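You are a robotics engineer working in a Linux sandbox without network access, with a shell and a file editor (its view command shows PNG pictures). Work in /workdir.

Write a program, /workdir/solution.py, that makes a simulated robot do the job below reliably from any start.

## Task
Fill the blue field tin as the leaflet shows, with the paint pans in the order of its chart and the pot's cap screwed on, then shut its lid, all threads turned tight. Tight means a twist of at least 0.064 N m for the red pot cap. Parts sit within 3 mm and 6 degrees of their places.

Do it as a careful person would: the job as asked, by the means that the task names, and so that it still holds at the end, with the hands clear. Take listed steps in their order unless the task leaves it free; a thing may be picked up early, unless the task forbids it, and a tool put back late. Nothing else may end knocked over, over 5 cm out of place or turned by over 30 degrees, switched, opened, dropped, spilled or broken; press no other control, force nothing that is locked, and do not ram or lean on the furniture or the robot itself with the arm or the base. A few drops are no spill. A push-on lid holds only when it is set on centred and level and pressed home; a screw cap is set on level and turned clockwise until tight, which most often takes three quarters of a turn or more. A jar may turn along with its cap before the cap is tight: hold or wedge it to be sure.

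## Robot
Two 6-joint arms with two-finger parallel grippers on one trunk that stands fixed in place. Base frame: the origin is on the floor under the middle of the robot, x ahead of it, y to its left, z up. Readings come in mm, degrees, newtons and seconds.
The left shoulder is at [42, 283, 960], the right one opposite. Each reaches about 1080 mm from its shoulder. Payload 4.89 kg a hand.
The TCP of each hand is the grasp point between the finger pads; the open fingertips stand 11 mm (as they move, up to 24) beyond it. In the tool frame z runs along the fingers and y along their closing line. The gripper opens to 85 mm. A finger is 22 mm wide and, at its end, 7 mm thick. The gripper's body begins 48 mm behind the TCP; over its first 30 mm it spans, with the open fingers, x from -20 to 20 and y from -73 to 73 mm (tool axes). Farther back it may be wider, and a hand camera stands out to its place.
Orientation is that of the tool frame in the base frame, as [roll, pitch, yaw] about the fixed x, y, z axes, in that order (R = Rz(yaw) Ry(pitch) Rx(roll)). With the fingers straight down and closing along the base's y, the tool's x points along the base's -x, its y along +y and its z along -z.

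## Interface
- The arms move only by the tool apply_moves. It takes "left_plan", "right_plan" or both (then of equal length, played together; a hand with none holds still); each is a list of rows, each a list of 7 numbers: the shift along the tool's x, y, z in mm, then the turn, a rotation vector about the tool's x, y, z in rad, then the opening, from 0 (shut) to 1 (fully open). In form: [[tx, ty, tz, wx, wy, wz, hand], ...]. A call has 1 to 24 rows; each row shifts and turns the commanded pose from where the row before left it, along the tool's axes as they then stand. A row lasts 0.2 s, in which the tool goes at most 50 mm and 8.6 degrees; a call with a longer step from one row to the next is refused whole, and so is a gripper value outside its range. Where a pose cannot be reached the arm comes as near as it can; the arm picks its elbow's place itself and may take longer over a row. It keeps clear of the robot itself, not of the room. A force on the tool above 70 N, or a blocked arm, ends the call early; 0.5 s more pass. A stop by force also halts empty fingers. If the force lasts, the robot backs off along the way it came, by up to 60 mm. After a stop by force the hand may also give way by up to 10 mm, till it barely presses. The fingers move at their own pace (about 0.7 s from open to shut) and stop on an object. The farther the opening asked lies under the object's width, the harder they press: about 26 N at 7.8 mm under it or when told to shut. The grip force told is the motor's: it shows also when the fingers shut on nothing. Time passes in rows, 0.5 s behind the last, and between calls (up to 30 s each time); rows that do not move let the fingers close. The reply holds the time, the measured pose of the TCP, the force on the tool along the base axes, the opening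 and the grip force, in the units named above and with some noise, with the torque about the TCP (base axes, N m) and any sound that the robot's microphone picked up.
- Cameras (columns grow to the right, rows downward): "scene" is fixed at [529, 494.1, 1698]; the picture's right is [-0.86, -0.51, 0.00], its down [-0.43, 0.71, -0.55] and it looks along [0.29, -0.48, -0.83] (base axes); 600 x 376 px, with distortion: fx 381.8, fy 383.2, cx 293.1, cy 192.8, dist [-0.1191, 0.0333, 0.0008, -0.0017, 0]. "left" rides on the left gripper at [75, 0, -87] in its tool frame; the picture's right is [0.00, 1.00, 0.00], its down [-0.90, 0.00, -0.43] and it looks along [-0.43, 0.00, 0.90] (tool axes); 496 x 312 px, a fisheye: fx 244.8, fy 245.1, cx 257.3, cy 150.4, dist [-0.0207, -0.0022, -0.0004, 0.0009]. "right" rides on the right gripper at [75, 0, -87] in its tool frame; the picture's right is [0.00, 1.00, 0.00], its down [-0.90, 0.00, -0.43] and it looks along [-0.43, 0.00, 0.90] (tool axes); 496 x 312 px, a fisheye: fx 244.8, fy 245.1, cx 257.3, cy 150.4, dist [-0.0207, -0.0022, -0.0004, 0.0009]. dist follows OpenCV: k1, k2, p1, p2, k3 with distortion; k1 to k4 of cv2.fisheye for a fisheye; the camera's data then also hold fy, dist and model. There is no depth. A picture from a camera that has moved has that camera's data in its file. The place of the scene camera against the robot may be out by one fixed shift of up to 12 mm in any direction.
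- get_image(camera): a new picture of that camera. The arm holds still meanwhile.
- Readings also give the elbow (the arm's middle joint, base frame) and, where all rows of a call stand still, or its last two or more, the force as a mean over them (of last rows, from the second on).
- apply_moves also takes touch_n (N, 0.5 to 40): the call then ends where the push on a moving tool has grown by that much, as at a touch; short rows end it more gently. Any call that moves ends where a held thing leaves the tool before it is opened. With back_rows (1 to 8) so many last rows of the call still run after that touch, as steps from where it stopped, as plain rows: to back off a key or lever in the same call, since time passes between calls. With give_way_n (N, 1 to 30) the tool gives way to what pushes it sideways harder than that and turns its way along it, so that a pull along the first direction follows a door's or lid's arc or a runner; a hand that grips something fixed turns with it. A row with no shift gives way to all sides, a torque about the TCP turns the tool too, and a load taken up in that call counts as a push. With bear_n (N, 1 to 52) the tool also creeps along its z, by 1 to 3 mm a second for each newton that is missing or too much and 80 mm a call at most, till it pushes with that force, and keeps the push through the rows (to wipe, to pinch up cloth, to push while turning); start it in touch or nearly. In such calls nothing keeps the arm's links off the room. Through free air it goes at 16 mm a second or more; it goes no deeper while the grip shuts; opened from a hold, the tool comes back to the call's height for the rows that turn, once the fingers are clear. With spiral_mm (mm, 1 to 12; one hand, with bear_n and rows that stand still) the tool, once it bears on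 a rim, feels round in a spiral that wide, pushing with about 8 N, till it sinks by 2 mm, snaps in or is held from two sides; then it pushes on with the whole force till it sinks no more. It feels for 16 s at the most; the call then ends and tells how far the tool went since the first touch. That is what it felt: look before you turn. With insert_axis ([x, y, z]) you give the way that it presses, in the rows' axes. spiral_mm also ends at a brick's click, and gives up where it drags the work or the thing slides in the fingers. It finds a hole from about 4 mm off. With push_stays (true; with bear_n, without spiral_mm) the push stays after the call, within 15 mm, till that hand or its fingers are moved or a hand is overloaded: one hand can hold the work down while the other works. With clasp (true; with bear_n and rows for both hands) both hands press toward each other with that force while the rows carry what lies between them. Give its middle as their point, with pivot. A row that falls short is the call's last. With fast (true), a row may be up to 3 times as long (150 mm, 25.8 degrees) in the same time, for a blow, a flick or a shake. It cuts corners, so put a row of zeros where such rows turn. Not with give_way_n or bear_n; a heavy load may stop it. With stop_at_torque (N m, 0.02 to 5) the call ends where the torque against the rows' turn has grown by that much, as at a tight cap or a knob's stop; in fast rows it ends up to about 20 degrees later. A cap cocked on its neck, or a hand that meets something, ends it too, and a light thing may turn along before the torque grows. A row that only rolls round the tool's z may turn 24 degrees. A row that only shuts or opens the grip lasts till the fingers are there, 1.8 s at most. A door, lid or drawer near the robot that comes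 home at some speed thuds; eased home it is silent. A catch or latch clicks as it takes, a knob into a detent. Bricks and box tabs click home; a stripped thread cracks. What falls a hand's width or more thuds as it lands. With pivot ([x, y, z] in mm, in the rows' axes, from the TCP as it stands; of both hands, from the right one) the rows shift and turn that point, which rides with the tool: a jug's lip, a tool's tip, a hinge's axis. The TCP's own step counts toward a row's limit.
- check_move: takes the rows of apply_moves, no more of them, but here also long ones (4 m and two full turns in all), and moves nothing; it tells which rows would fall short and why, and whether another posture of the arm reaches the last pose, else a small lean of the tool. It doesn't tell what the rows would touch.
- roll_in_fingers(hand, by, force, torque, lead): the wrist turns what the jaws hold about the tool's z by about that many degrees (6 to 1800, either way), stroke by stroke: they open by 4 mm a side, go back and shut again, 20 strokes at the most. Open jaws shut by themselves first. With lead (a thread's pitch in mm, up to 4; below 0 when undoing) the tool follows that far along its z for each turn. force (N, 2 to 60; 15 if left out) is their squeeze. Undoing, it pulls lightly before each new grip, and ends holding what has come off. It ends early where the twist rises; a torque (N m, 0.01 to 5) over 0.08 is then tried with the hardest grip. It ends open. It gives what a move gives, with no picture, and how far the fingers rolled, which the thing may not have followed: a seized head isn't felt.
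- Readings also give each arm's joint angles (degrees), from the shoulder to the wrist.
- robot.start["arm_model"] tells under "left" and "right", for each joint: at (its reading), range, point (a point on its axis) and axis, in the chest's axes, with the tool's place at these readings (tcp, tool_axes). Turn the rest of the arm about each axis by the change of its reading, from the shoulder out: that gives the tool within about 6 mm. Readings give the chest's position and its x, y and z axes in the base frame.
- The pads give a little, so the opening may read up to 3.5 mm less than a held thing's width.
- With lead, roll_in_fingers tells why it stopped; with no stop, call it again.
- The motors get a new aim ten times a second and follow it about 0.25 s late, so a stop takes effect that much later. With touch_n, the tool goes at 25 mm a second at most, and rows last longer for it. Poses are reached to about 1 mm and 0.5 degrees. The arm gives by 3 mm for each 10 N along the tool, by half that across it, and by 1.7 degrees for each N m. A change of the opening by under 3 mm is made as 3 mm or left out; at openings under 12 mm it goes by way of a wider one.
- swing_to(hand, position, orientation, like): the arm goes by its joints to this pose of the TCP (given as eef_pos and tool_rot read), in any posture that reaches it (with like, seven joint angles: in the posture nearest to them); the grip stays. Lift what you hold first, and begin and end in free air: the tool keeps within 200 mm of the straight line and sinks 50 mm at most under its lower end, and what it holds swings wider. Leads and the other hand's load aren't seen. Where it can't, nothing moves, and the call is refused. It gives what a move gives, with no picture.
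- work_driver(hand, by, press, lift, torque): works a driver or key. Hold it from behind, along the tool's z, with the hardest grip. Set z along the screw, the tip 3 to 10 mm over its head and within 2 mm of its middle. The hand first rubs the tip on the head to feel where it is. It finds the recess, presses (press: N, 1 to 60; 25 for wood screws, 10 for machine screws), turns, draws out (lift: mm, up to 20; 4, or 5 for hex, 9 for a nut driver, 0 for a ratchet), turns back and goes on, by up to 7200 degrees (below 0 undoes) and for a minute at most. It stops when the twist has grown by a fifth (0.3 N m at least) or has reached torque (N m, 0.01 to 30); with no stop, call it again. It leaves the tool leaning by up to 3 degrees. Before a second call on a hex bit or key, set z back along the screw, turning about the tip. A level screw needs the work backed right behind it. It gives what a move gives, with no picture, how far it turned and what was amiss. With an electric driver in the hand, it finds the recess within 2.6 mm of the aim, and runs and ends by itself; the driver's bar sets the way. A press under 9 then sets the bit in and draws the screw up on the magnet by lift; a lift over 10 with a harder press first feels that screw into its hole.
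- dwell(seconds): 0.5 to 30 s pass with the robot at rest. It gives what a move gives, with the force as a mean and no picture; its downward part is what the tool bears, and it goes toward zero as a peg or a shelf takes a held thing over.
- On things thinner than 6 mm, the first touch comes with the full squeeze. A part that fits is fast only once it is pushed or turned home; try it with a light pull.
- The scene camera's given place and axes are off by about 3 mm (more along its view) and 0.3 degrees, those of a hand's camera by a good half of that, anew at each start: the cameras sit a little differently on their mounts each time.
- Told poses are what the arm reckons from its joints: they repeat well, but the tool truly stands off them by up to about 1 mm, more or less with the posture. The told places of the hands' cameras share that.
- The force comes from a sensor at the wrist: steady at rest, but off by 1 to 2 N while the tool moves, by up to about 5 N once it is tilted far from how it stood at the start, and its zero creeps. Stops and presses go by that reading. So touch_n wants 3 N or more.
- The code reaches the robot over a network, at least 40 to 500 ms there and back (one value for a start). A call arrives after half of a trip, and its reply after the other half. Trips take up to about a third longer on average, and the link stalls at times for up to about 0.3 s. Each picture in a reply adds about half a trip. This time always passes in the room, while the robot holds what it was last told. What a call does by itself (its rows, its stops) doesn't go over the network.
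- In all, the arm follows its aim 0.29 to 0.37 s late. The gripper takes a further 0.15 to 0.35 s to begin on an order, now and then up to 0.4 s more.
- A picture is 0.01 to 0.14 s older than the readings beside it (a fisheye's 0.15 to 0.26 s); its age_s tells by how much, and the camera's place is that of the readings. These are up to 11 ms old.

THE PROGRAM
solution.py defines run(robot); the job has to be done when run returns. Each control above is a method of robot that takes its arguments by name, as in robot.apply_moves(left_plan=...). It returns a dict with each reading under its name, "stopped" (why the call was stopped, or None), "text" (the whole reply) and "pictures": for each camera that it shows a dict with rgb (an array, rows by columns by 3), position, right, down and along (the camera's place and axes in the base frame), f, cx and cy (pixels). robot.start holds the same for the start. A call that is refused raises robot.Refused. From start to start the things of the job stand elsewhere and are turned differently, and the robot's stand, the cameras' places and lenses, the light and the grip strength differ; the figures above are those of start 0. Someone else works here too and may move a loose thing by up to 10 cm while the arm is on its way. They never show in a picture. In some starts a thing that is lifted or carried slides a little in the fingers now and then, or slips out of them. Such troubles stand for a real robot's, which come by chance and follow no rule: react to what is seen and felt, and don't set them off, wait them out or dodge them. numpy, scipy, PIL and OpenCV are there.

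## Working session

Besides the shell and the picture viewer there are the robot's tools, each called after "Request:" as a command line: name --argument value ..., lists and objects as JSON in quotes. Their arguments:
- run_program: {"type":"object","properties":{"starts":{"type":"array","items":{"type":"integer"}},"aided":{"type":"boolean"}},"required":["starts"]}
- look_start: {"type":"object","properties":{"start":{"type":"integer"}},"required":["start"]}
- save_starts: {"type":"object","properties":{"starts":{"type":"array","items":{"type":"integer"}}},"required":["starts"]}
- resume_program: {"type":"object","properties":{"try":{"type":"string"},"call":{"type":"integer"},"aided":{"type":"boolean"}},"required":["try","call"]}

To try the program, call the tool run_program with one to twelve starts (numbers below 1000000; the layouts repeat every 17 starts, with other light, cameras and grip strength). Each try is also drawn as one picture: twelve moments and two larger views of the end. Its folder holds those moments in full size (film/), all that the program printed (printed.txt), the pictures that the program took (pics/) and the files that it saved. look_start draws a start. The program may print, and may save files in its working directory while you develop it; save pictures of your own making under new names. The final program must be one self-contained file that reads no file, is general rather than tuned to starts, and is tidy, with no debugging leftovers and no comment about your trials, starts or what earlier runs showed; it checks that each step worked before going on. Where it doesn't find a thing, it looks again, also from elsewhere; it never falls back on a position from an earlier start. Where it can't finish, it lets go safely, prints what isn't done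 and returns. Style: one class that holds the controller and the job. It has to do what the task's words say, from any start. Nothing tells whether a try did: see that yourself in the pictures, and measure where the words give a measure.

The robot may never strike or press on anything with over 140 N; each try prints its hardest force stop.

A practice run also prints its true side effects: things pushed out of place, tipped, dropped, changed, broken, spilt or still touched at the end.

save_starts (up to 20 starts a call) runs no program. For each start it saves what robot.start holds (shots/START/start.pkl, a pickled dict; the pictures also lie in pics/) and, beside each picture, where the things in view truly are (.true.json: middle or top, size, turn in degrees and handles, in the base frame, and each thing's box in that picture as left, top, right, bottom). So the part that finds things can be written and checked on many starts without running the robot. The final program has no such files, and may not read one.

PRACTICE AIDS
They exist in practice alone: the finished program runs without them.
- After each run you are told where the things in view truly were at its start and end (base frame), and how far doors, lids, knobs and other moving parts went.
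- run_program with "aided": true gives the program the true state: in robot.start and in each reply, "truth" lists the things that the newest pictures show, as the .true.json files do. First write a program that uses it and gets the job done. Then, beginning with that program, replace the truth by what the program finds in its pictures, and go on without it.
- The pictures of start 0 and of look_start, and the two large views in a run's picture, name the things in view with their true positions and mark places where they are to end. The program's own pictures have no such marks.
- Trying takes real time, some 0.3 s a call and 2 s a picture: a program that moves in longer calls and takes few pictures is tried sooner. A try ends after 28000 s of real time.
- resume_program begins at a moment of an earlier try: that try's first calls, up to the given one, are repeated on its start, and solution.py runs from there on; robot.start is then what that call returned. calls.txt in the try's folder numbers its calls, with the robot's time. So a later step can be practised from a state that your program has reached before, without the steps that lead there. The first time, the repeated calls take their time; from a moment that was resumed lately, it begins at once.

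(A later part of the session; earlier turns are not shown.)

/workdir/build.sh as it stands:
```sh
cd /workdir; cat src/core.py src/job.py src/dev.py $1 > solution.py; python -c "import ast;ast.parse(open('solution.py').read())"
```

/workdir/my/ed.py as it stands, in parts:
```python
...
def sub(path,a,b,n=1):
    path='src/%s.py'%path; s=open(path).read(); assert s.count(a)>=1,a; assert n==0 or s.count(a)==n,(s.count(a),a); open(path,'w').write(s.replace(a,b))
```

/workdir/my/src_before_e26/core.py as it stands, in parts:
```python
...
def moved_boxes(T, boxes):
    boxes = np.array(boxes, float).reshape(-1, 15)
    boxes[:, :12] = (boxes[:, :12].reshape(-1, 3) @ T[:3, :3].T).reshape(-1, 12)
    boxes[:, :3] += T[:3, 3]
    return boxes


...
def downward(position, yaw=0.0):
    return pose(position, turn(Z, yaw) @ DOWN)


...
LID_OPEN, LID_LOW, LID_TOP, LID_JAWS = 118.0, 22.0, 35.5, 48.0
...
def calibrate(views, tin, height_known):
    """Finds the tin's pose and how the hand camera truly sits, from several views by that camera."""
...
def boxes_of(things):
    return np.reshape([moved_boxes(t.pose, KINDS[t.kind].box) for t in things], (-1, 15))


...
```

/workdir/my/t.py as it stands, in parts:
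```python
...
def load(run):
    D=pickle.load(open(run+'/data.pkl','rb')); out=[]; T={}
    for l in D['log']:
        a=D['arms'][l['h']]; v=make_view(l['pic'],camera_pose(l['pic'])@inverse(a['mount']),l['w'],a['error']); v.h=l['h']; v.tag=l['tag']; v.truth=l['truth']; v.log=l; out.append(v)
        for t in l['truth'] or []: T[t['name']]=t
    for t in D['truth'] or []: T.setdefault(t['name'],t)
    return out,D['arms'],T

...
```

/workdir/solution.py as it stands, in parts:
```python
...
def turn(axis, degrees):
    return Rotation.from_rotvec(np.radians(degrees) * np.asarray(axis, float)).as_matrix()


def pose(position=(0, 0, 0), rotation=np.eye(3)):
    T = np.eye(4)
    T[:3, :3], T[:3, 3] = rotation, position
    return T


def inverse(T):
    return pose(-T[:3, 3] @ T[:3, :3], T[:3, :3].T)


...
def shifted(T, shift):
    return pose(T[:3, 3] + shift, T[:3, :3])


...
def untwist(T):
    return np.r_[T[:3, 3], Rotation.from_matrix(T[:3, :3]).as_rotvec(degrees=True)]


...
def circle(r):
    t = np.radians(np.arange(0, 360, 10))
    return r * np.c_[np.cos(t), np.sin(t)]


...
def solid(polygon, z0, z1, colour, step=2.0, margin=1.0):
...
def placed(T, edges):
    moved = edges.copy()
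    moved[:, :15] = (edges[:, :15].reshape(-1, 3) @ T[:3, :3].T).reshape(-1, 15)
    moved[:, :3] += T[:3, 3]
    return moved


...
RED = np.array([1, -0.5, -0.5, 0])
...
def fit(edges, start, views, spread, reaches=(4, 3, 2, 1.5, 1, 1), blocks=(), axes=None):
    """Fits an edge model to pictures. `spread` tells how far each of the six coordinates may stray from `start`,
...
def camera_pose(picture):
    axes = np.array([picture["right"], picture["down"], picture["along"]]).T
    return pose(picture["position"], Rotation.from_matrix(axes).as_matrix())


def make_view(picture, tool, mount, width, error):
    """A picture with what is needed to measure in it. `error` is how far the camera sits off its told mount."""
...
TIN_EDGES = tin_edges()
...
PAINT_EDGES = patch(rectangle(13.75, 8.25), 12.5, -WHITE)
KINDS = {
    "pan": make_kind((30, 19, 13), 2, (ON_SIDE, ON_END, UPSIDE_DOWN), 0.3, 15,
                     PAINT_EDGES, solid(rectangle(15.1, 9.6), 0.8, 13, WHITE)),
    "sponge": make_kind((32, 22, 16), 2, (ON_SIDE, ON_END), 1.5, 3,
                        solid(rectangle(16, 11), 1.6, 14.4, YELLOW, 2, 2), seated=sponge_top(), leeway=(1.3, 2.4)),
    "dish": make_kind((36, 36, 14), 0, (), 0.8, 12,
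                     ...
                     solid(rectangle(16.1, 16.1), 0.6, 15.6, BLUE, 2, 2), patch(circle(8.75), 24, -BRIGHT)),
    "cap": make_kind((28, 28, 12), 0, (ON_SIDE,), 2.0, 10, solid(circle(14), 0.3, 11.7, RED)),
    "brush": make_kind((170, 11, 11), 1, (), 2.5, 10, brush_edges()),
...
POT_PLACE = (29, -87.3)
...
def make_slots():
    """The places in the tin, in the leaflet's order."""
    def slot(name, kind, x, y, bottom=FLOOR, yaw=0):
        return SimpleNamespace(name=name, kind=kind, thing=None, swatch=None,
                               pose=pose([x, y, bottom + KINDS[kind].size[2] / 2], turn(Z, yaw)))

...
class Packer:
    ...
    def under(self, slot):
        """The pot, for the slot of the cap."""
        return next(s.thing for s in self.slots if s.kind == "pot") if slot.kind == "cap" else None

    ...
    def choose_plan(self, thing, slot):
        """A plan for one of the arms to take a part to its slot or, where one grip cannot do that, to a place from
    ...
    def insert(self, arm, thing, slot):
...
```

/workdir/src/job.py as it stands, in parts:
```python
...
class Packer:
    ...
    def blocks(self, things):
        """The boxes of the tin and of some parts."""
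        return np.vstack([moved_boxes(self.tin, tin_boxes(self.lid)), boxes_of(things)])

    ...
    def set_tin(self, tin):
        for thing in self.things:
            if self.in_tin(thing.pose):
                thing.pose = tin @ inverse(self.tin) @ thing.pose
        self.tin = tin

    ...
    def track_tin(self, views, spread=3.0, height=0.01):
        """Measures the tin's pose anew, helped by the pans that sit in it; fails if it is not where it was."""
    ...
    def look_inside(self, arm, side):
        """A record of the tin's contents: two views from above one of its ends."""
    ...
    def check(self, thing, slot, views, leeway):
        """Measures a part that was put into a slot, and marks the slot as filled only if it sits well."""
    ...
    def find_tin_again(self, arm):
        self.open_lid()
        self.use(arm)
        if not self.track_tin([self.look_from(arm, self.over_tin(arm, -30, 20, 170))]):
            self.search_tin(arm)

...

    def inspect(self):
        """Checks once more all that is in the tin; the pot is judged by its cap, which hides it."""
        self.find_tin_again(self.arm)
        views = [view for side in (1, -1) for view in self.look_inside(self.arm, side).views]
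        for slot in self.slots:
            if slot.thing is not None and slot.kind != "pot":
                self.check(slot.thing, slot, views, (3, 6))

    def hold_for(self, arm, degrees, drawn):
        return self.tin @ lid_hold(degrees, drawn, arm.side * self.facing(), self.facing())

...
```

View /workdir/pics/a3.png

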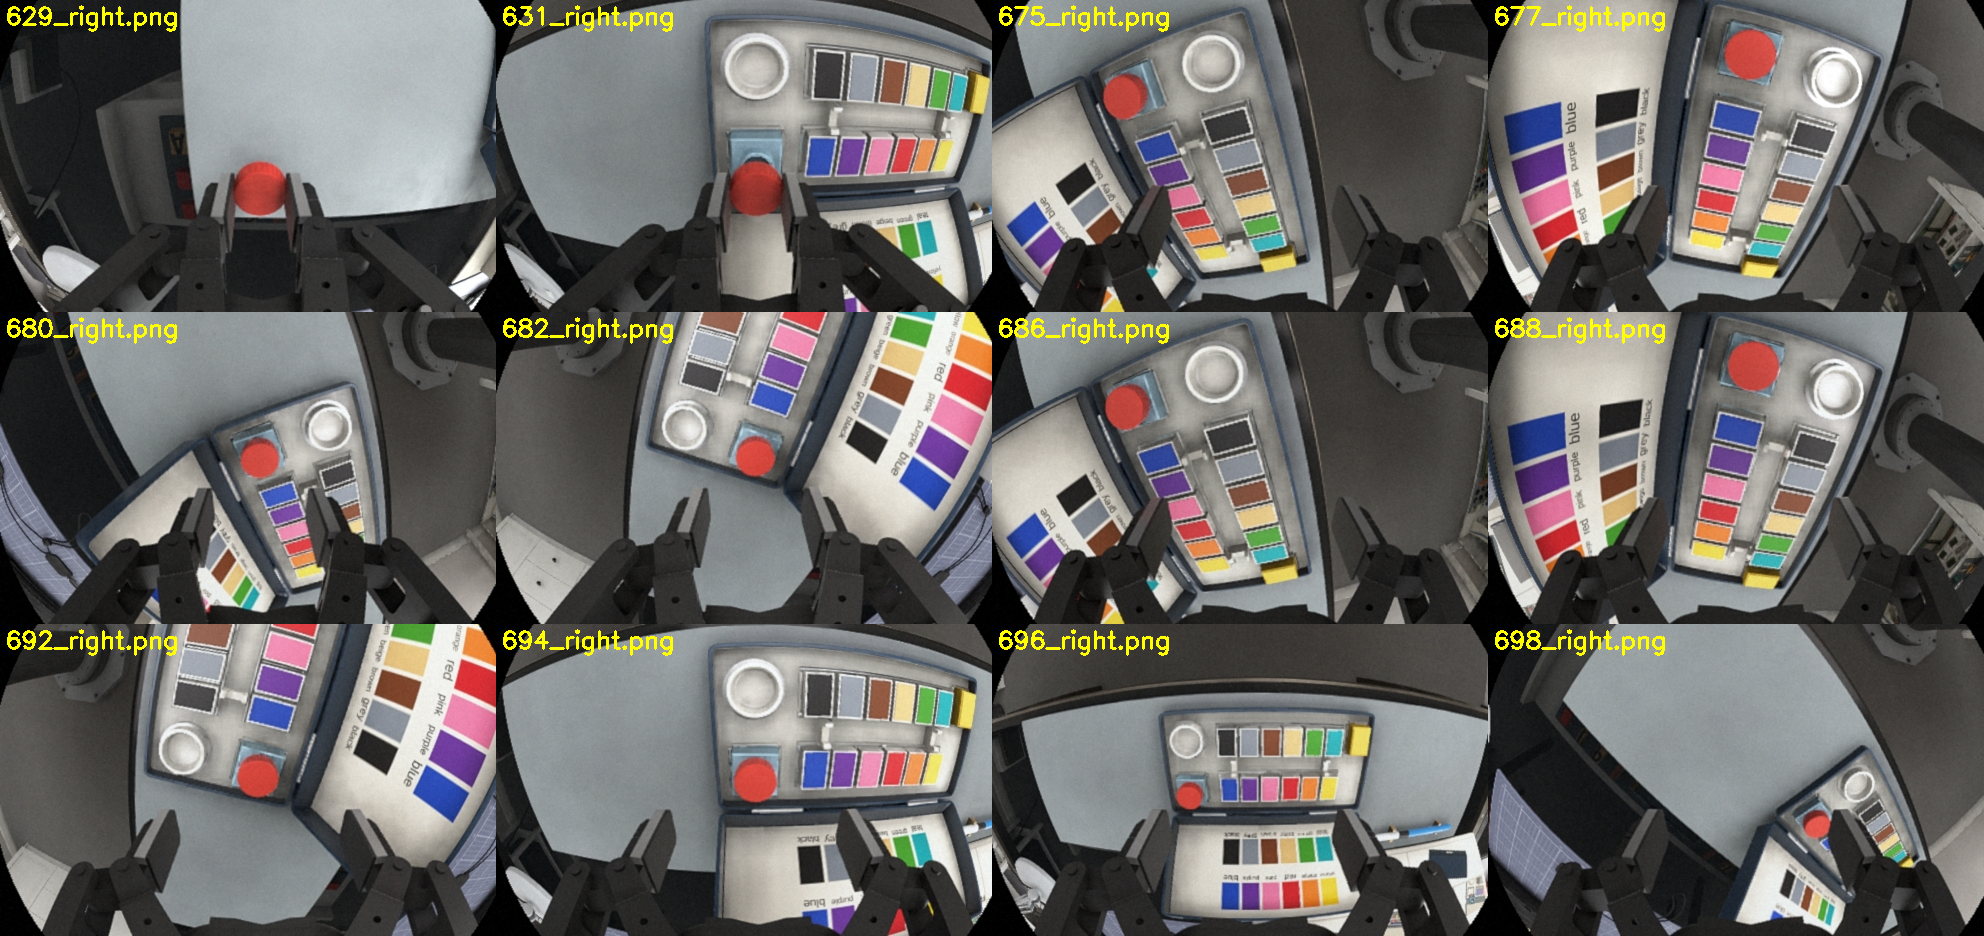

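```bash
cd /workdir; cat > my/capm.py <<'E'
import sys,glob,json; sys.path.insert(0,'.')
from solution import *
np.set_printoptions(precision=1,suppress=True,linewidth=200)
NOM=pose([75,0,-87],turn(Y,-25.5)@turn(Z,90))
def view(p,w=85):
    d=json.load(open(p[:-3]+'json')); d['rgb']=cv2.imread(p)[:,:,::-1].copy()
    v=make_view(d,camera_pose(d)@inverse(NOM),NOM,w,np.eye(4)); v.rgb=d['rgb']; return v
slots=make_slots()
seated=[placed(shifted(s.pose,-6.5*Z),PAINT_EDGES[::2]) for s in slots[:12]]
E=np.vstack([TIN_EDGES,*seated])
def in_tin(v,tin):
    f=fit(E,tin,[v],[5,5,5,.3,.3,2],(6,4,3,2,1.5,1,1))
    v.camera=inverse(f.pose)@v.camera; return f.support
def cap(views):
    goal=pose([*POT_PLACE,24.5+6-4]); out=[]
    for start in [goal,shifted(goal,3*Z)]+[goal@pose(2*Z,turn(a,12)) for a in (X,-X,Y,-Y)]:
        f=fit(KINDS['cap'].edges,start,views,[2,2,2,6,6,4],(4,3,2,1.5,1,1))
        out.append((f.support,untwist(inverse(goal)@f.pose)))
    return out
if __name__=='__main__':
    for r,tin,ids in (('039_start176',(740,46),(675,677)),('039_start176',(740,46),(680,682,686,688,692,694))):
        vs=[view(glob.glob(f'runs/{r}/pics/{i}_*.png')[0]) for i in ids]
        print([round(in_tin(v,pose([*tin,757])),2) for v in vs])
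        for s,o in cap(vs): print('  %.2f'%s,o)
E
python my/capm.py; sed -n 575,632p runs/039_start176/calls.txt | awk '{printf "%s:%s:%s ",$1,$2,substr($4,1,3)}'; echo; for s in 171 172 174 175 177 179; do ls runs/039_start$s/pics | grep png | sort -n | tail -16 | tr '\n' ' '; echo; done
```

```text
[np.float64(0.82), np.float64(0.79)]
  0.97 [-0.3  0.1 -0.8 -0.1 -4.3  0.2]
  0.97 [-0.4  0.1 -0.6 -0.3 -2.5 -0.1]
  0.96 [-0.4  0.2 -0.7  1.3 -3.6 -0.3]
  0.96 [-0.5  0.1 -0.5 -1.8 -1.9 -0.5]
  0.91 [-0.7  0.1  0.  -1.1  2.8 -0.2]
  0.96 [-0.3  0.2 -0.8  0.6 -5.4  0.3]
[np.float64(0.74), np.float64(0.89), np.float64(0.81), np.float64(0.8), np.float64(0.88), np.float64(0.81)]
  0.92 [-0.3  0.  -0.6 -1.4 -1.7  0.3]
  0.92 [-0.3  0.  -0.5 -1.7 -1.3 -0.1]
  0.92 [-0.2  0.  -0.6 -0.8 -2.3  0.6]
  0.92 [-0.3  0.  -0.5 -2.3 -1.4 -1.1]
  0.92 [-0.3 -0.  -0.5 -2.3 -0.8 -0.7]
  0.91 [-0.2  0.  -0.6 -1.7 -2.9  0.4]
575:1245.5:app 576:1245.8:get 577:1249.2:app 578:1249.5:get 579:1250.9:app 580:1252.5:app 581:1253.9:app 582:1256.4:app 583:1259.2:app 584:1263.2:app 585:1265.2:app 586:1271.0:app 587:1272.2:app 588:1273.6:app 589:1275.0:app 590:1277.3:app 591:1283.2:app 592:1285.2:app 593:1287.2:app 594:1293.0:app 595:1294.4:app 596:1295.8:app 597:1297.3:app 598:1299.8:app 599:1308.8:app 600:1310.9:app 601:1312.9:app 602:1318.7:app 603:1319.9:app 604:1321.3:app 605:1322.8:app 606:1325.1:app 607:1327.1:app 608:1329.1:app 609:1331.1:app 610:1333.1:app 611:1335.1:app 612:1337.1:app 613:1339.1:app 614:1341.1:app 615:1343.1:app 616:1345.1:app 617:1347.3:app 618:1349.4:app 619:1351.4:app 620:1351.6:get 621:1354.0:app 622:1354.3:get 623:1356.4:app 624:1358.8:app 625:1359.2:get 626:1364.3:app 627:1364.6:get 628:1397.4:app 629:1402.6:app 630:1404.4:app 631:1404.7:get 632:1407.0:app 
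506_right.png 513_right.png 516_right.png 560_right.png 562_right.png 564_right.png 566_right.png 568_right.png 571_right.png 573_right.png 577_left.png 583_left.png 585_left.png 597_left.png 599_left.png 602_right.png 
490_right.png 497_right.png 499_right.png 543_right.png 545_right.png 547_right.png 549_right.png 551_right.png 555_right.png 557_right.png 561_left.png 572_left.png 574_left.png 586_left.png 588_left.png 591_right.png 
489_right.png 497_right.png 499_right.png 542_right.png 544_right.png 546_right.png 548_right.png 550_right.png 553_right.png 555_right.png 559_left.png 566_left.png 568_left.png 579_left.png 581_left.png 584_right.png 
508_right.png 515_right.png 517_right.png 557_right.png 559_right.png 561_right.png 563_right.png 565_right.png 568_right.png 570_right.png 575_left.png 582_left.png 584_left.png 595_left.png 597_left.png 599_left.png 
507_right.png 514_right.png 517_right.png 574_right.png 576_right.png 578_right.png 580_right.png 582_right.png 585_right.png 587_right.png 592_left.png 599_left.png 601_left.png 610_left.png 612_left.png 615_right.png 
501_right.png 507_right.png 509_right.png 549_right.png 551_right.png 553_right.png 555_right.png 557_right.png 560_right.png 562_right.png 566_left.png 573_left.png 575_left.png 584_left.png 586_left.png 589_right.png 
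```

```bash
cd /workdir; ls runs/039_start176/pics | grep png | sort -n | head -24 | tr '\n' ' '; cat > my/capr.py <<'E'
import sys; sys.path.insert(0,'my')
from capm import *
r='runs/039_start176/pics/'
ps=sorted(glob.glob(r+'*_right.png'),key=lambda p:int(p.split('/')[-1].split('_')[0]))
ps=[p for p in ps if not p.split('/')[-1].startswith('000')]
print(ps[:5])
for z in (756.5,757,757.5,758):
    vs=[view(p,38) for p in ps[:4]]
    tin=pose([738,45,z])
    tin=fit(TIN_EDGES,tin,vs[:1],[6,6,.01,.01,.01,3],(5,3,2,1.5,1,1)).pose
    tin,err,sup=calibrate(vs,tin,True)
    j=Packer.__new__(Packer); j.slots=make_slots(); j.lid=LID_OPEN; j.tin=pose([740,46,z]); j.things=[]
    for s in j.slots[:15]:
        s.thing=SimpleNamespace(kind=s.kind,pose=j.tin@s.pose); j.things.append(s.thing)
    c=SimpleNamespace(kind='cap',pose=j.tin@j.slots[15].pose); j.things.append(c)
    views=[view(r+f'{i}_right.png') for i in (675,677)]
    for v in views: v.camera=v.tool@err@v.mount
    print(z,round(sup,2),untwist(err),j.track_tin(views),j.track_tin(views))
    j.check(c,j.slots[15],views,KINDS['cap'].leeway)
    print('   sits',j.slots[15].thing is not None, untwist(inverse(j.tin@shifted(j.slots[15].pose,-4*Z))@c.pose))
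    goal=j.tin@shifted(j.slots[15].pose,-4*Z)
    for start in [goal] + [goal @ pose(2 * Z, turn(axis, 12)) for axis in (X, -X, Y, -Y)]:
        f=fit(KINDS['cap'].seated, start, views, [2, 2, 2, 6, 6, 4], (4, 3, 2, 1.5, 1, 1), j.blocks(j.things[:14]))
        print('      %.2f'%f.support,untwist(inverse(goal)@f.pose))
E
python my/capr.py; grep -h "check cap" runs/03[4-7]*/notes.txt | cut -c17- | sort | awk 'NR%3==0' | head -30
```

```text
000_left.png 000_right.png 000_scene.png 005_left.png 008_left.png 012_left.png 014_left.png 017_left.png 019_left.png 030_left.png 032_left.png 035_left.png 037_left.png 043_right.png 045_right.png 048_right.png 050_right.png 061_right.png 063_right.png 066_right.png 068_right.png 071_right.png 073_right.png 077_right.png ['runs/039_start176/pics/043_right.png', 'runs/039_start176/pics/045_right.png', 'runs/039_start176/pics/048_right.png', 'runs/039_start176/pics/050_right.png', 'runs/039_start176/pics/061_right.png']
756.5 0.86 [-0.2 -1.5  2.2 -0.1 -0.   0. ] True True
   sits True [ 0. -0. -0.  0.  0.  0.]
      0.98 [-0.1 -0.2 -0.4 -0.8 -0.4 -0.3]
      0.96 [-0.1 -0.1 -0.3  0.7  0.   0.1]
      0.96 [-0.2 -0.3 -0.  -3.8  1.4 -0.1]
      0.96 [-0.4 -0.2  0.4 -1.3  5.  -0.2]
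      0.94 [ 0.1 -0.1 -0.8 -0.1 -6.3 -0.2]
757 0.86 [-0.2 -1.5  1.7 -0.1 -0.   0. ] True True
   sits True [ 0. -0. -0.  0.  0.  0.]
      0.97 [-0.1 -0.2 -0.4 -1.1 -0.  -0.4]
      0.96 [-0.1 -0.1 -0.3  0.8  0.3  0.1]
      0.96 [-0.2 -0.3 -0.1 -3.8  1.5  0. ]
      0.95 [-0.4 -0.2  0.3 -1.   4.9 -0.3]
      0.95 [ 0.1 -0.1 -0.9  0.1 -6.5 -0.2]
757.5 0.87 [-0.2 -1.5  1.2 -0.1 -0.   0. ] True True
   sits True [ 0. -0. -0.  0.  0.  0.]
      0.97 [-0.1 -0.2 -0.3 -0.9  0.1 -0.4]
      0.97 [-0.1 -0.1 -0.3  0.7  0.1  0.1]
      0.97 [-0.2 -0.3 -0.  -3.9  1.6  0. ]
      0.96 [-0.4 -0.2  0.4 -1.5  4.9 -0.2]
      0.94 [ 0.1 -0.1 -0.9  0.1 -6.5 -0. ]
758 0.87 [-0.2 -1.5  0.7 -0.1 -0.   0. ] True True
   sits True [ 0. -0. -0.  0.  0.  0.]
      0.97 [-0.1 -0.1 -0.4 -0.6 -0.  -0.3]
      0.96 [-0.1 -0.1 -0.3  0.7  0.1  0.1]
      0.96 [-0.2 -0.3 -0.  -3.6  1.4  0. ]
      0.95 [-0.4 -0.2  0.4 -1.4  5.3 -0.4]
      0.94 [ 0.1 -0.1 -0.9  0.  -6.6 -0.2]
check cap 0.92 [-0.2 -0.2 -0.1 -0.   0.   0. ]
check cap 0.93 [ 0.1 -0.4 -0.4 -0.   0.  -0. ]
check cap 0.93 [-0.4  0.3 -0.1  0.   0.  -0. ]
check cap 0.94 [-0.1 -0.  -0.5 -0.   0.  -0. ]
check cap 0.94 [-0.3 -0.2 -0.1 -0.   0.  -0. ]
check cap 0.95 [ 0.4 -0.1 -0.2  0.  -0.   0. ]
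check cap 0.95 [-0.3 -0.2  0.2  0.   0.  -0. ]
check cap 0.96 [ 0.1 -0.  -0.3 -0.   0.  -0. ]
check cap 0.96 [ 0.5 -0.1 -0.5  0.  -0.   0. ]
check cap 0.96 [-0.  -0.2 -0.4  0.  -0.   0. ]
check cap 0.96 [-0.1 -0.1 -0.5  0.   0.   0. ]
check cap 0.96 [-0.2 -0.2  0.2 -0.   0.  -0. ]
check cap 0.97 [ 0.1  0.1 -0.3  0.   0.   0. ]
check cap 0.97 [ 0.1 -0.1 -0.5 -0.  -0.  -0. ]
check cap 0.97 [ 0.2 -0.1 -0.1  0.  -0.  -0. ]
check cap 0.97 [-0.1  0.1 -0.5  0.  -0.  -0. ]
check cap 0.97 [-0.1 -0.1 -0.3 -0.  -0.  -0. ]
check cap 0.97 [-0.1 -0.2 -0.3  0.  -0.  -0. ]
check cap 0.98 [ 0.   0.  -0.1  0.  -0.   0. ]
check cap 0.98 [ 0.1 -0.  -0.7  0.  -0.  -0. ]
check cap 0.98 [-0.  -0.2 -0.3  0.  -0.   0. ]
check cap 0.98 [-0.1 -0.3 -0.2  0.  -0.  -0. ]
```

```bash
cd /workdir; cat > my/capr2.py <<'E'
import sys; sys.path.insert(0,'my')
from capm import *
r='runs/039_start176/pics/'
ps=sorted(glob.glob(r+'*_right.png'),key=lambda p:int(p.split('/')[-1].split('_')[0]))[1:]
z=757.3
vs=[view(p,38) for p in ps[:4]]
tin=fit(TIN_EDGES,pose([738,45,z]),vs[:1],[6,6,.01,.01,.01,3],(5,3,2,1.5,1,1)).pose
tin,err,sup=calibrate(vs,tin,True); print(untwist(tin))
def V(i,w=85):
    v=view(r+f'{i}_right.png',w); v.camera=v.tool@err@v.mount; return v
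def job(tin):
    j=Packer.__new__(Packer); j.slots=make_slots(); j.lid=LID_OPEN; j.tin=tin.copy(); j.things=[]
    for s in j.slots[:15]:
        s.thing=SimpleNamespace(kind=s.kind,pose=j.tin@s.pose); j.things.append(s.thing)
    return j
def track(j,views):
    f=fit(E,j.tin,views,[3,3,.01,.01,.01,1.5],(5,3,2,1.5,1,1),moved_boxes(pose(-2*Z),boxes_of(j.things)))
    j.set_tin(f.pose); return '%.2f'%f.support,untwist(f.pose)[[0,1,5]]
if __name__=='__main__':
  j=job(tin)
  for ids,w in (((617,619),85),((617,619),85),((631,),28),((631,),28),((675,677),85),((675,677),85),((675,677),85)):
    views=[V(i,w) for i in ids]; print(ids,*track(j,views))
    if ids[0]==675:
        c=SimpleNamespace(kind='cap',pose=j.tin@j.slots[15].pose); j.check(c,j.slots[15],views,KINDS['cap'].leeway)
        print('   sits',j.slots[15].thing is not None, untwist(inverse(j.tin@shifted(j.slots[15].pose,-4*Z))@c.pose))
E
python my/capr2.py
```

```text
[737.1  44.9 757.3  -0.   -0.    0. ]
(617, 619) 0.78 [739.   45.2  -0.1]
(617, 619) 0.78 [739.   45.2  -0.1]
(631,) 0.75 [738.8  45.3  -0.1]
(631,) 0.75 [738.8  45.3  -0.1]
(675, 677) 0.77 [740.4  46.1   0.2]
   sits True [ 0. -0. -0.  0.  0.  0.]
(675, 677) 0.77 [740.4  46.1   0.2]
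   sits True [ 0. -0. -0.  0.  0.  0.]
(675, 677) 0.77 [740.4  46.1   0.2]
   sits True [ 0. -0. -0.  0.  0.  0.]
```

```bash
cd /workdir; python - <<'E'
import sys,glob,pickle; sys.path.insert(0,'.')
from solution import *
np.set_printoptions(precision=2,suppress=True,linewidth=200)
for r in sorted(glob.glob('runs/037_*'))[:12]:
    L=pickle.load(open(r+'/log.pkl','rb'))
    for h in ('left','right'):
        d=np.array([(camera_pose(l['pic'])@inverse(l['mount']))[:3,3]-l['tool'][:3,3] for l in L if l['h']==h])
        e=np.linalg.norm(d-np.median(d,0),axis=1)
        print(r[-3:],h,np.median(d,0),np.sort(e)[-3:],np.percentile(e,[50,90]))
E
grep -h "check " runs/03[4-7]*/notes.txt | grep -v -E "0\.[6-9][0-9] \[ ?-?[01]\.[0-9]? +-?[01]\.[0-9]? +-?[01]\.[0-9]? +-?[0-3]\.[0-9]? +-?[0-3]\.[0-9]? +-?[0-3]\.[0-9]? ?\]" | head -30
```

```text
148 left [-0.37  0.35  0.18] [1.67 1.71 1.74] [1.17 1.51]
148 right [-0.22 -0.    0.39] [0.76 0.89 0.93] [0.46 0.69]
150 left [ 0.07 -0.69  0.08] [1.24 1.25 1.4 ] [0.97 1.16]
150 right [0.36 0.04 0.06] [0.56 0.62 0.97] [0.34 0.52]
151 left [-0.42  0.11  0.2 ] [1.41 1.48 1.64] [0.85 1.29]
151 right [ 0.17 -0.27 -0.1 ] [0.72 0.8  0.82] [0.46 0.69]
152 left [-0.39 -0.65  0.27] [1.74 1.81 2.  ] [0.82 1.71]
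152 right [0.19 0.02 0.06] [0.87 0.87 0.88] [0.49 0.76]
153 left [-0.21  0.11 -0.15] [1.68 1.71 2.06] [1.21 1.55]
153 right [ 0.11 -0.18  0.02] [0.59 0.61 0.66] [0.41 0.55]
154 left [-0.03  0.15  0.09] [1.79 1.81 1.84] [1.29 1.69]
154 right [-0.44  0.01  0.04] [0.66 0.71 0.72] [0.34 0.57]
155 left [-0.13 -0.07  0.03] [1.68 1.73 1.85] [0.68 1.55]
155 right [ 0.05 -0.24  0.03] [0.67 0.68 0.68] [0.34 0.61]
156 left [ 0.17 -0.32 -0.12] [1.58 1.65 1.94] [1.1  1.45]
156 right [ 0.6  -0.3  -0.21] [1.28 1.33 1.46] [0.5  1.04]
157 left [ 0.72 -0.16 -0.28] [0.85 0.97 0.98] [0.59 0.81]
157 right [0.01 0.23 0.17] [0.54 0.57 0.67] [0.31 0.49]
159 left [-0.28 -0.21 -0.16] [1.42 1.5  1.51] [0.94 1.3 ]
159 right [ 0.05 -0.16  0.14] [0.76 0.76 0.78] [0.4  0.67]
198 left [-0.22 -0.58  0.22] [1.7  1.72 1.79] [1.07 1.41]
198 right [ 0.11 -0.21 -0.01] [0.67 0.74 0.81] [0.42 0.63]
215 left [-0.08  0.82  0.31] [1.56 1.58 1.64] [1.   1.48]
215 right [-0.3   0.02 -0.05] [1.2  1.21 1.3 ] [0.83 1.06]
 375   620 p89  check dish 0.87 [ 0.  -0.4  1.5 -4.5 -0.1 -0. ]
 316   520 p67  check paint pan 9 0.92 [ 0.2  0.3  1.5 -6.6 -0.5  0.2]
 448   724 p94  check sponge 0.95 [ -0.3  -2.1   1.9 -16.8  -0.    0.2]
 597  1227 p131 check paint pan 1 0.66 [ 0.2  0.6  0.5  5.8 -0.3  0.4]
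 597  1227 p131 check paint pan 8 0.71 [-0.2 -0.3 -0.  -5.8  0.4  0.2]
1081  2646 p273 check paint pan 1 0.67 [ 0.3  0.3  0.6  4.6 -0.8  0.2]
 532   888 p111 check paint pan 1 0.66 [ 0.   0.5  1.   4.5 -0.6  0.1]
 515  1038 p113 check paint pan 1 0.64 [-0.2  0.7  1.   5.4 -0.4 -0.1]
 584  1330 p124 check dish 0.95 [-0.6  0.1  1.5 -3.  -4.9  0. ]
 537  1166 p116 check brush 0.80 [-2.1 -0.1  0.3 -0.   0.6  0. ]
 558   979 p113 check paint pan 1 0.73 [ 0.1 -0.   0.5 -4.1  0.2  0.2]
 648  1433 p127 check paint pan 1 0.71 [-0.1  0.5  1.   4.5 -0.2 -0.5]
 606  1215 p124 check paint pan 1 0.72 [ 0.2  1.   0.7  5.8 -0.4 -0.6]
```

```bash
cd /workdir; cat > my/capr3.py <<'E'
import sys; sys.path.insert(0,'my')
from capr2 import *
rng=np.random.default_rng(0)
base={i:V(i,85 if i<680 else 50) for i in (675,677,680,682)}
def trial(ids,shifts):
    j=job(pose([738.8,45.3,z])); views=[]
    for i in ids:
        v=SimpleNamespace(**vars(base[i])); v.camera=shifted(v.camera,shifts[i]); views.append(v)
    track(j,views[:2])
    goal=j.tin@shifted(j.slots[15].pose,-4*Z); found=None
    for start in [goal] + [goal @ pose(2 * Z, turn(axis, 12)) for axis in (X, -X, Y, -Y)]:
        o=fit(KINDS['cap'].seated, start, views, [2, 2, 2, 6, 6, 4], (4, 3, 2, 1.5, 1, 1), j.blocks(j.things[:14]))
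        if found is None or o.support>found.support+.1: found=o
    off=untwist(inverse(goal)@found.pose); lifted=off[2]+np.radians(np.abs(off[3:5]))@[14,14]>1
    return off,found.support,np.linalg.norm(off[:3])<2.6,(not lifted) or np.linalg.norm(off[3:5])<5
n=np.zeros((2,2))
for k in range(40):
    sh={i:rng.normal(0,.5,3)*[1,1,.4] for i in base}
    for m,ids in enumerate(((675,677),(675,677,680,682))):
        off,s,a,b=trial(ids,sh); n[m]+=[not a,not b]
        if not(a and b): print(len(ids),off,'%.2f'%s,a,b)
print(n)
E
python my/capr3.py; python - <<'E'
import sys; sys.path.insert(0,'/workdir/my')
import os; os.chdir('/workdir')
from capr2 import *
for i,(x,yaw) in zip((675,677),((-35,75),(15,105))):
    v=V(i); T=pose([738.8,45.3,z],turn(Z,-.1))@downward([x,-20,85],yaw); print(v.tool[:3,3]-T[:3,3])
E
```

```text
[737.1  44.9 757.3  -0.   -0.    0. ]
4 [ 0.2  0.1 -0.6  4.4  4.5 -0.3] 0.81 True False
2 [-1.3 -0.3  1.   3.  -4.1  1. ] 0.90 True False
4 [-0.1  0.1  0.3  2.2  4.6  0.2] 0.77 True False
4 [-0.5 -0.3  0.3 -2.3  5.3  0.1] 0.76 True False
4 [-0.9 -0.1  0.9  1.   6.8 -0.4] 0.73 True False
2 [-0.8 -0.2  0.5 -5.   1.6 -0.6] 0.77 True False
4 [-0.9 -0.1  1.1  1.1  6.   0.3] 0.72 True False
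2 [-0.   0.1 -0.3  6.8 -0.1 -0. ] 0.90 True False
4 [-0.4  0.   0.6  6.5  4.8 -0.2] 0.69 True False
2 [-2.1 -0.4  1.8  1.7 -3.5  0.1] 0.81 False True
2 [ 0.2  0.2 -0.5  8.2  2.4  0.1] 0.84 True False
2 [-0.  -0.1 -0.2  6.3  1.1  0.1] 0.91 True False
2 [ 0.5  0.4 -1.   7.2  2.8 -0. ] 0.84 True False
4 [-0.1  0.2  0.7  5.4  7.2  0.1] 0.75 True False
[[1. 6.]
 [0. 7.]]
[737.1  44.9 757.3  -0.   -0.    0. ]
[ 0.3 -0.1 -2.7]
[ 0.6 -0.3 -3.2]
```

```bash
cd /workdir; sh build.sh; cp solution.py my/devsol.py; cp my/final_v2.py solution.py; nproc; cat > my/insp.py <<'E'
import sys,glob,pickle; sys.path.insert(0,'.')
from solution import *
from multiprocessing import Pool
np.set_printoptions(precision=1,suppress=True,linewidth=200)
def mk(l):
    T=camera_pose(l['pic'])@inverse(l['mount']); T[:3,3]=l['tool'][:3,3]; return make_view(l['pic'],T,l['mount'],l['w'],l['error'])
def meas(j,slot,views):
    thing=slot.thing; kind=KINDS[slot.kind]; goal=shifted(j.tin@slot.pose,-4*Z*(slot.kind=='cap'))
    blocks=j.blocks([t for t in j.things if t is not thing and t is not j.under(slot)]); found=None
    for start in [goal] + [goal @ pose(2 * Z, turn(axis, 12)) for axis in (X, -X, Y, -Y)]:
        o=fit(kind.seated, start, views, [2, 2, 2, 6, 6, 4], (4, 3, 2, 1.5, 1, 1), blocks)
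        if found is None or o.support>found.support+.1: found=o
    off=untwist(inverse(goal)@found.pose)*[1,1,1,1,1,kind.turns>0]
    off[3:5]*=off[2]+np.radians(np.abs(off[3:5]))@kind.size[1::-1]/2>1
    return [found.support,*np.linalg.norm(off.reshape(2,3),axis=1)]
def one(r):
    t=[l for l in open(r+'/notes.txt') if 'check paint pan 1 ' in l]
    if len(t)<2 or not any('check cap' in l for l in open(r+'/notes.txt')): return None
    p=int(t[-1].split()[2][1:]); L=pickle.load(open(r+'/log.pkl','rb')); views=[mk(l) for l in L[p-3:p+1]]
    j=Packer.__new__(Packer); j.slots=make_slots(); j.lid=LID_OPEN; j.tin=L[p]['tin'].copy(); j.things=[]
    for s in j.slots[:16]:
        s.thing=SimpleNamespace(kind=s.kind,pose=j.tin@shifted(s.pose,-4*Z*(s.kind=='cap'))); j.things.append(s.thing)
    S=[s for s in j.slots[:16] if s.kind!='pot']; out={}
    j.track_tin(views[:2]); a=[meas(j,s,views[:2]) for s in S]
    j.track_tin(views[2:]); b=[meas(j,s,views[2:]) for s in S]; four=[meas(j,s,views) for s in S]
    return np.array([four,[x if s.pose[1,3]>0 else y for s,x,y in zip(S,a,b)]])
if __name__=='__main__':
    R=np.array([x for x in Pool(8).map(one,sorted(glob.glob('runs/03[4-7]_*'))) if x is not None]); print(R.shape)
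    for m,n in enumerate(('four','near')):
        print(n); print(' min sup',np.round(R[:,m,:,0].min(0)*100)); print(' max mm ',R[:,m,:,1].max(0)); print(' max deg',R[:,m,:,2].max(0)); print(' 90% deg',np.percentile(R[:,m,:,2],90,axis=0))
E
time python my/insp.py; cat > my/repick.py <<'E'
import sys,glob,pickle; sys.path.insert(0,'.')
from solution import *
from multiprocessing import Pool
def one(r):
    p=sorted(glob.glob(r+'/state/*.pkl'),key=lambda p:int(p.split('/')[-1][:-4]))[-2]
    j=Packer.__new__(Packer); vars(j).update(pickle.load(open(p,'rb'))); j.drawn=True; out=[]
    for k in (0,5,7,11,12,13):
        s=j.slots[k]; t=s.thing; T=t.pose; s.thing=None; t.pose=T@pose([0.3,0.5,0.7],turn(X,5)); t.flat=False
        try: q=j.choose_plan(t,s); out.append('%s/%s'%(q.arm.name[0],'D' if q.direct else 'S'))
        except Setback: out.append('FAIL')
        except Exception as e: out.append('ERR')
        t.pose=T; s.thing=t
    return r[-3:],out
if __name__=='__main__':
    for x in Pool(8).map(one,sorted(glob.glob('runs/037_*'))[:12]): print(x)
E
time timeout 280 python my/repick.py
```

```text
2
(33, 2, 15, 3)
four
 min sup [65. 74. 73. 72. 72. 69. 74. 71. 69. 77. 74. 72. 88. 76. 89.]
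 max mm  [1.5 1.2 1.  0.9 1.  1.3 1.7 1.4 1.1 1.1 1.  1.6 1.4 1.1 0.6]
 max deg [6.  3.4 2.6 0.4 2.4 3.3 2.1 5.7 3.1 0.8 2.4 0.9 0.6 0.  2.9]
 90% deg [4.6 2.8 1.5 0.4 1.  0.7 1.6 3.3 0.5 0.4 1.2 0.7 0.5 0.  0. ]
near
 min sup [79. 80. 78. 81. 77. 76. 83. 82. 83. 84. 79. 77. 89. 78. 94.]
 max mm  [1.5 1.3 1.5 1.6 1.3 1.  1.7 1.7 1.3 1.7 1.6 1.4 1.3 1.1 0.7]
 max deg [2.  2.3 2.6 4.  2.4 2.2 2.7 2.  4.  2.8 2.9 2.  0.7 2.1 0. ]
 90% deg [1.5 1.6 2.2 2.8 1.5 0.7 1.9 1.5 3.  2.6 2.6 1.5 0.4 1.7 0. ]
real	0m55.883s
user	1m47.221s
sys	0m2.350s

real	4m40.015s
user	0m0.549s
sys	0m0.073s
```

```bash
cd /workdir; pkill -f repick.py; cp -r src my/src_before_e27; grep -n "def inspect" -A10 src/job.py; python - <<'E'
import sys; sys.path.insert(0,'my')
from ed import *
job('inspect','''
    def inspect(self):
        """Checks once more all that is in the tin, end by end; the pot is judged by its cap, which hides it."""
        self.find_tin_again(self.arm)
        for side in (1, -1):
            views = self.look_inside(self.arm, side).views
            for slot in self.slots:
                if slot.thing is not None and slot.kind != "pot" and slot.pose[1, 3] * side > 0:
                    self.check(slot.thing, slot, views, np.maximum(KINDS[slot.kind].leeway, (3, 6)))
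''')
sub('core','solid(circle(14), 0.3, 11.7, RED)),','solid(circle(14), 0.3, 11.7, RED), leeway=(2.8, 12)),')
E
sh final.sh; awk 'length>120' solution.py | wc -l; diff solution.py my/final_v2.py; cat > my/repick.py <<'E'
import sys,glob,pickle,time; sys.path.insert(0,'.')
from solution import *
r='runs/037_start'+sys.argv[1]
p=sorted(glob.glob(r+'/state/*.pkl'),key=lambda p:int(p.split('/')[-1][:-4]))[-2]
j=Packer.__new__(Packer); vars(j).update(pickle.load(open(p,'rb'))); j.drawn=True
for k in (0,7,12,13):
    t0=time.time(); s=j.slots[k]; t=s.thing; T=t.pose; s.thing=None; t.pose=T@pose([0.3,0.5,0.7],turn(X,5)); t.flat=False
    try: q=j.choose_plan(t,s); out='%s/%s'%(q.arm.name[0],'D' if q.direct else 'S')
    except Setback: out='FAIL'
    print(r,s.name,out,'%.0f s'%(time.time()-t0),flush=True); t.pose=T; s.thing=t
E
(timeout 70 python my/repick.py 150 & timeout 70 python my/repick.py 152; wait)
```

```text
994:    def inspect(self):
995-        """Checks once more all that is in the tin; the pot is judged by its cap, which hides it."""
996-        self.find_tin_again(self.arm)
997-        views = [view for side in (1, -1) for view in self.look_inside(self.arm, side).views]
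998-        for slot in self.slots:
999-            if slot.thing is not None and slot.kind != "pot":
1000-                self.check(slot.thing, slot, views, (3, 6))
1001-
1002-    def hold_for(self, arm, degrees, drawn):
1003-        return self.tin @ lid_hold(degrees, drawn, arm.side * self.facing(), self.facing())
1004-
0
425c425
<     "cap": make_kind((28, 28, 12), 0, (ON_SIDE,), 2.0, 10, solid(circle(14), 0.3, 11.7, RED), leeway=(2.8, 12)),
---
>     "cap": make_kind((28, 28, 12), 0, (ON_SIDE,), 2.0, 10, solid(circle(14), 0.3, 11.7, RED)),
1684c1684
<         """Checks once more all that is in the tin, end by end; the pot is judged by its cap, which hides it."""
---
>         """Checks once more all that is in the tin; the pot is judged by its cap, which hides it."""
1686,1690c1686,1689
<         for side in (1, -1):
<             views = self.look_inside(self.arm, side).views
<             for slot in self.slots:
<                 if slot.thing is not None and slot.kind != "pot" and slot.pose[1, 3] * side > 0:
<                     self.check(slot.thing, slot, views, np.maximum(KINDS[slot.kind].leeway, (3, 6)))
---
>         views = [view for side in (1, -1) for view in self.look_inside(self.arm, side).views]
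>         for slot in self.slots:
>             if slot.thing is not None and slot.kind != "pot":
>                 self.check(slot.thing, slot, views, (3, 6))
runs/037_start152 paint pan 1 l/D 1 s
runs/037_start150 paint pan 1 l/D 1 s
runs/037_start152 paint pan 8 l/D 1 s
runs/037_start150 paint pan 8 l/D 1 s
runs/037_start150 sponge l/D 1 s
runs/037_start152 sponge l/D 1 s
runs/037_start152 dish r/D 2 s
runs/037_start150 dish r/D 2 s
```

```bash
cd /workdir; sed -i 's/for k in (0,7,12,13)/for k in (0,5,11,12,13)/; s/except Setback: out=.FAIL./except Exception as e: out="FAIL "+repr(e)[:60]/' my/repick.py; (for s in 148 151 153 154 198; do timeout 25 python my/repick.py $s || echo $s TIMEOUT; done & for s in 155 156 157 159 215; do timeout 25 python my/repick.py $s || echo $s TIMEOUT; done; wait) | grep -v "/D [0-3] s"
```

```text
198 TIMEOUT
```

```bash
cd /workdir; timeout 100 python my/repick.py 198
```

```text
runs/037_start198 paint pan 1 r/D 1 s
runs/037_start198 paint pan 6 l/D 1 s
```

```bash
cd /workdir; pkill -f repick.py; python -c "import solution; print('ok')"; grep -cE "#dev|note\(|pickle|truth" solution.py; cp solution.py my/final_v3.py
```

```text
ok
0
```

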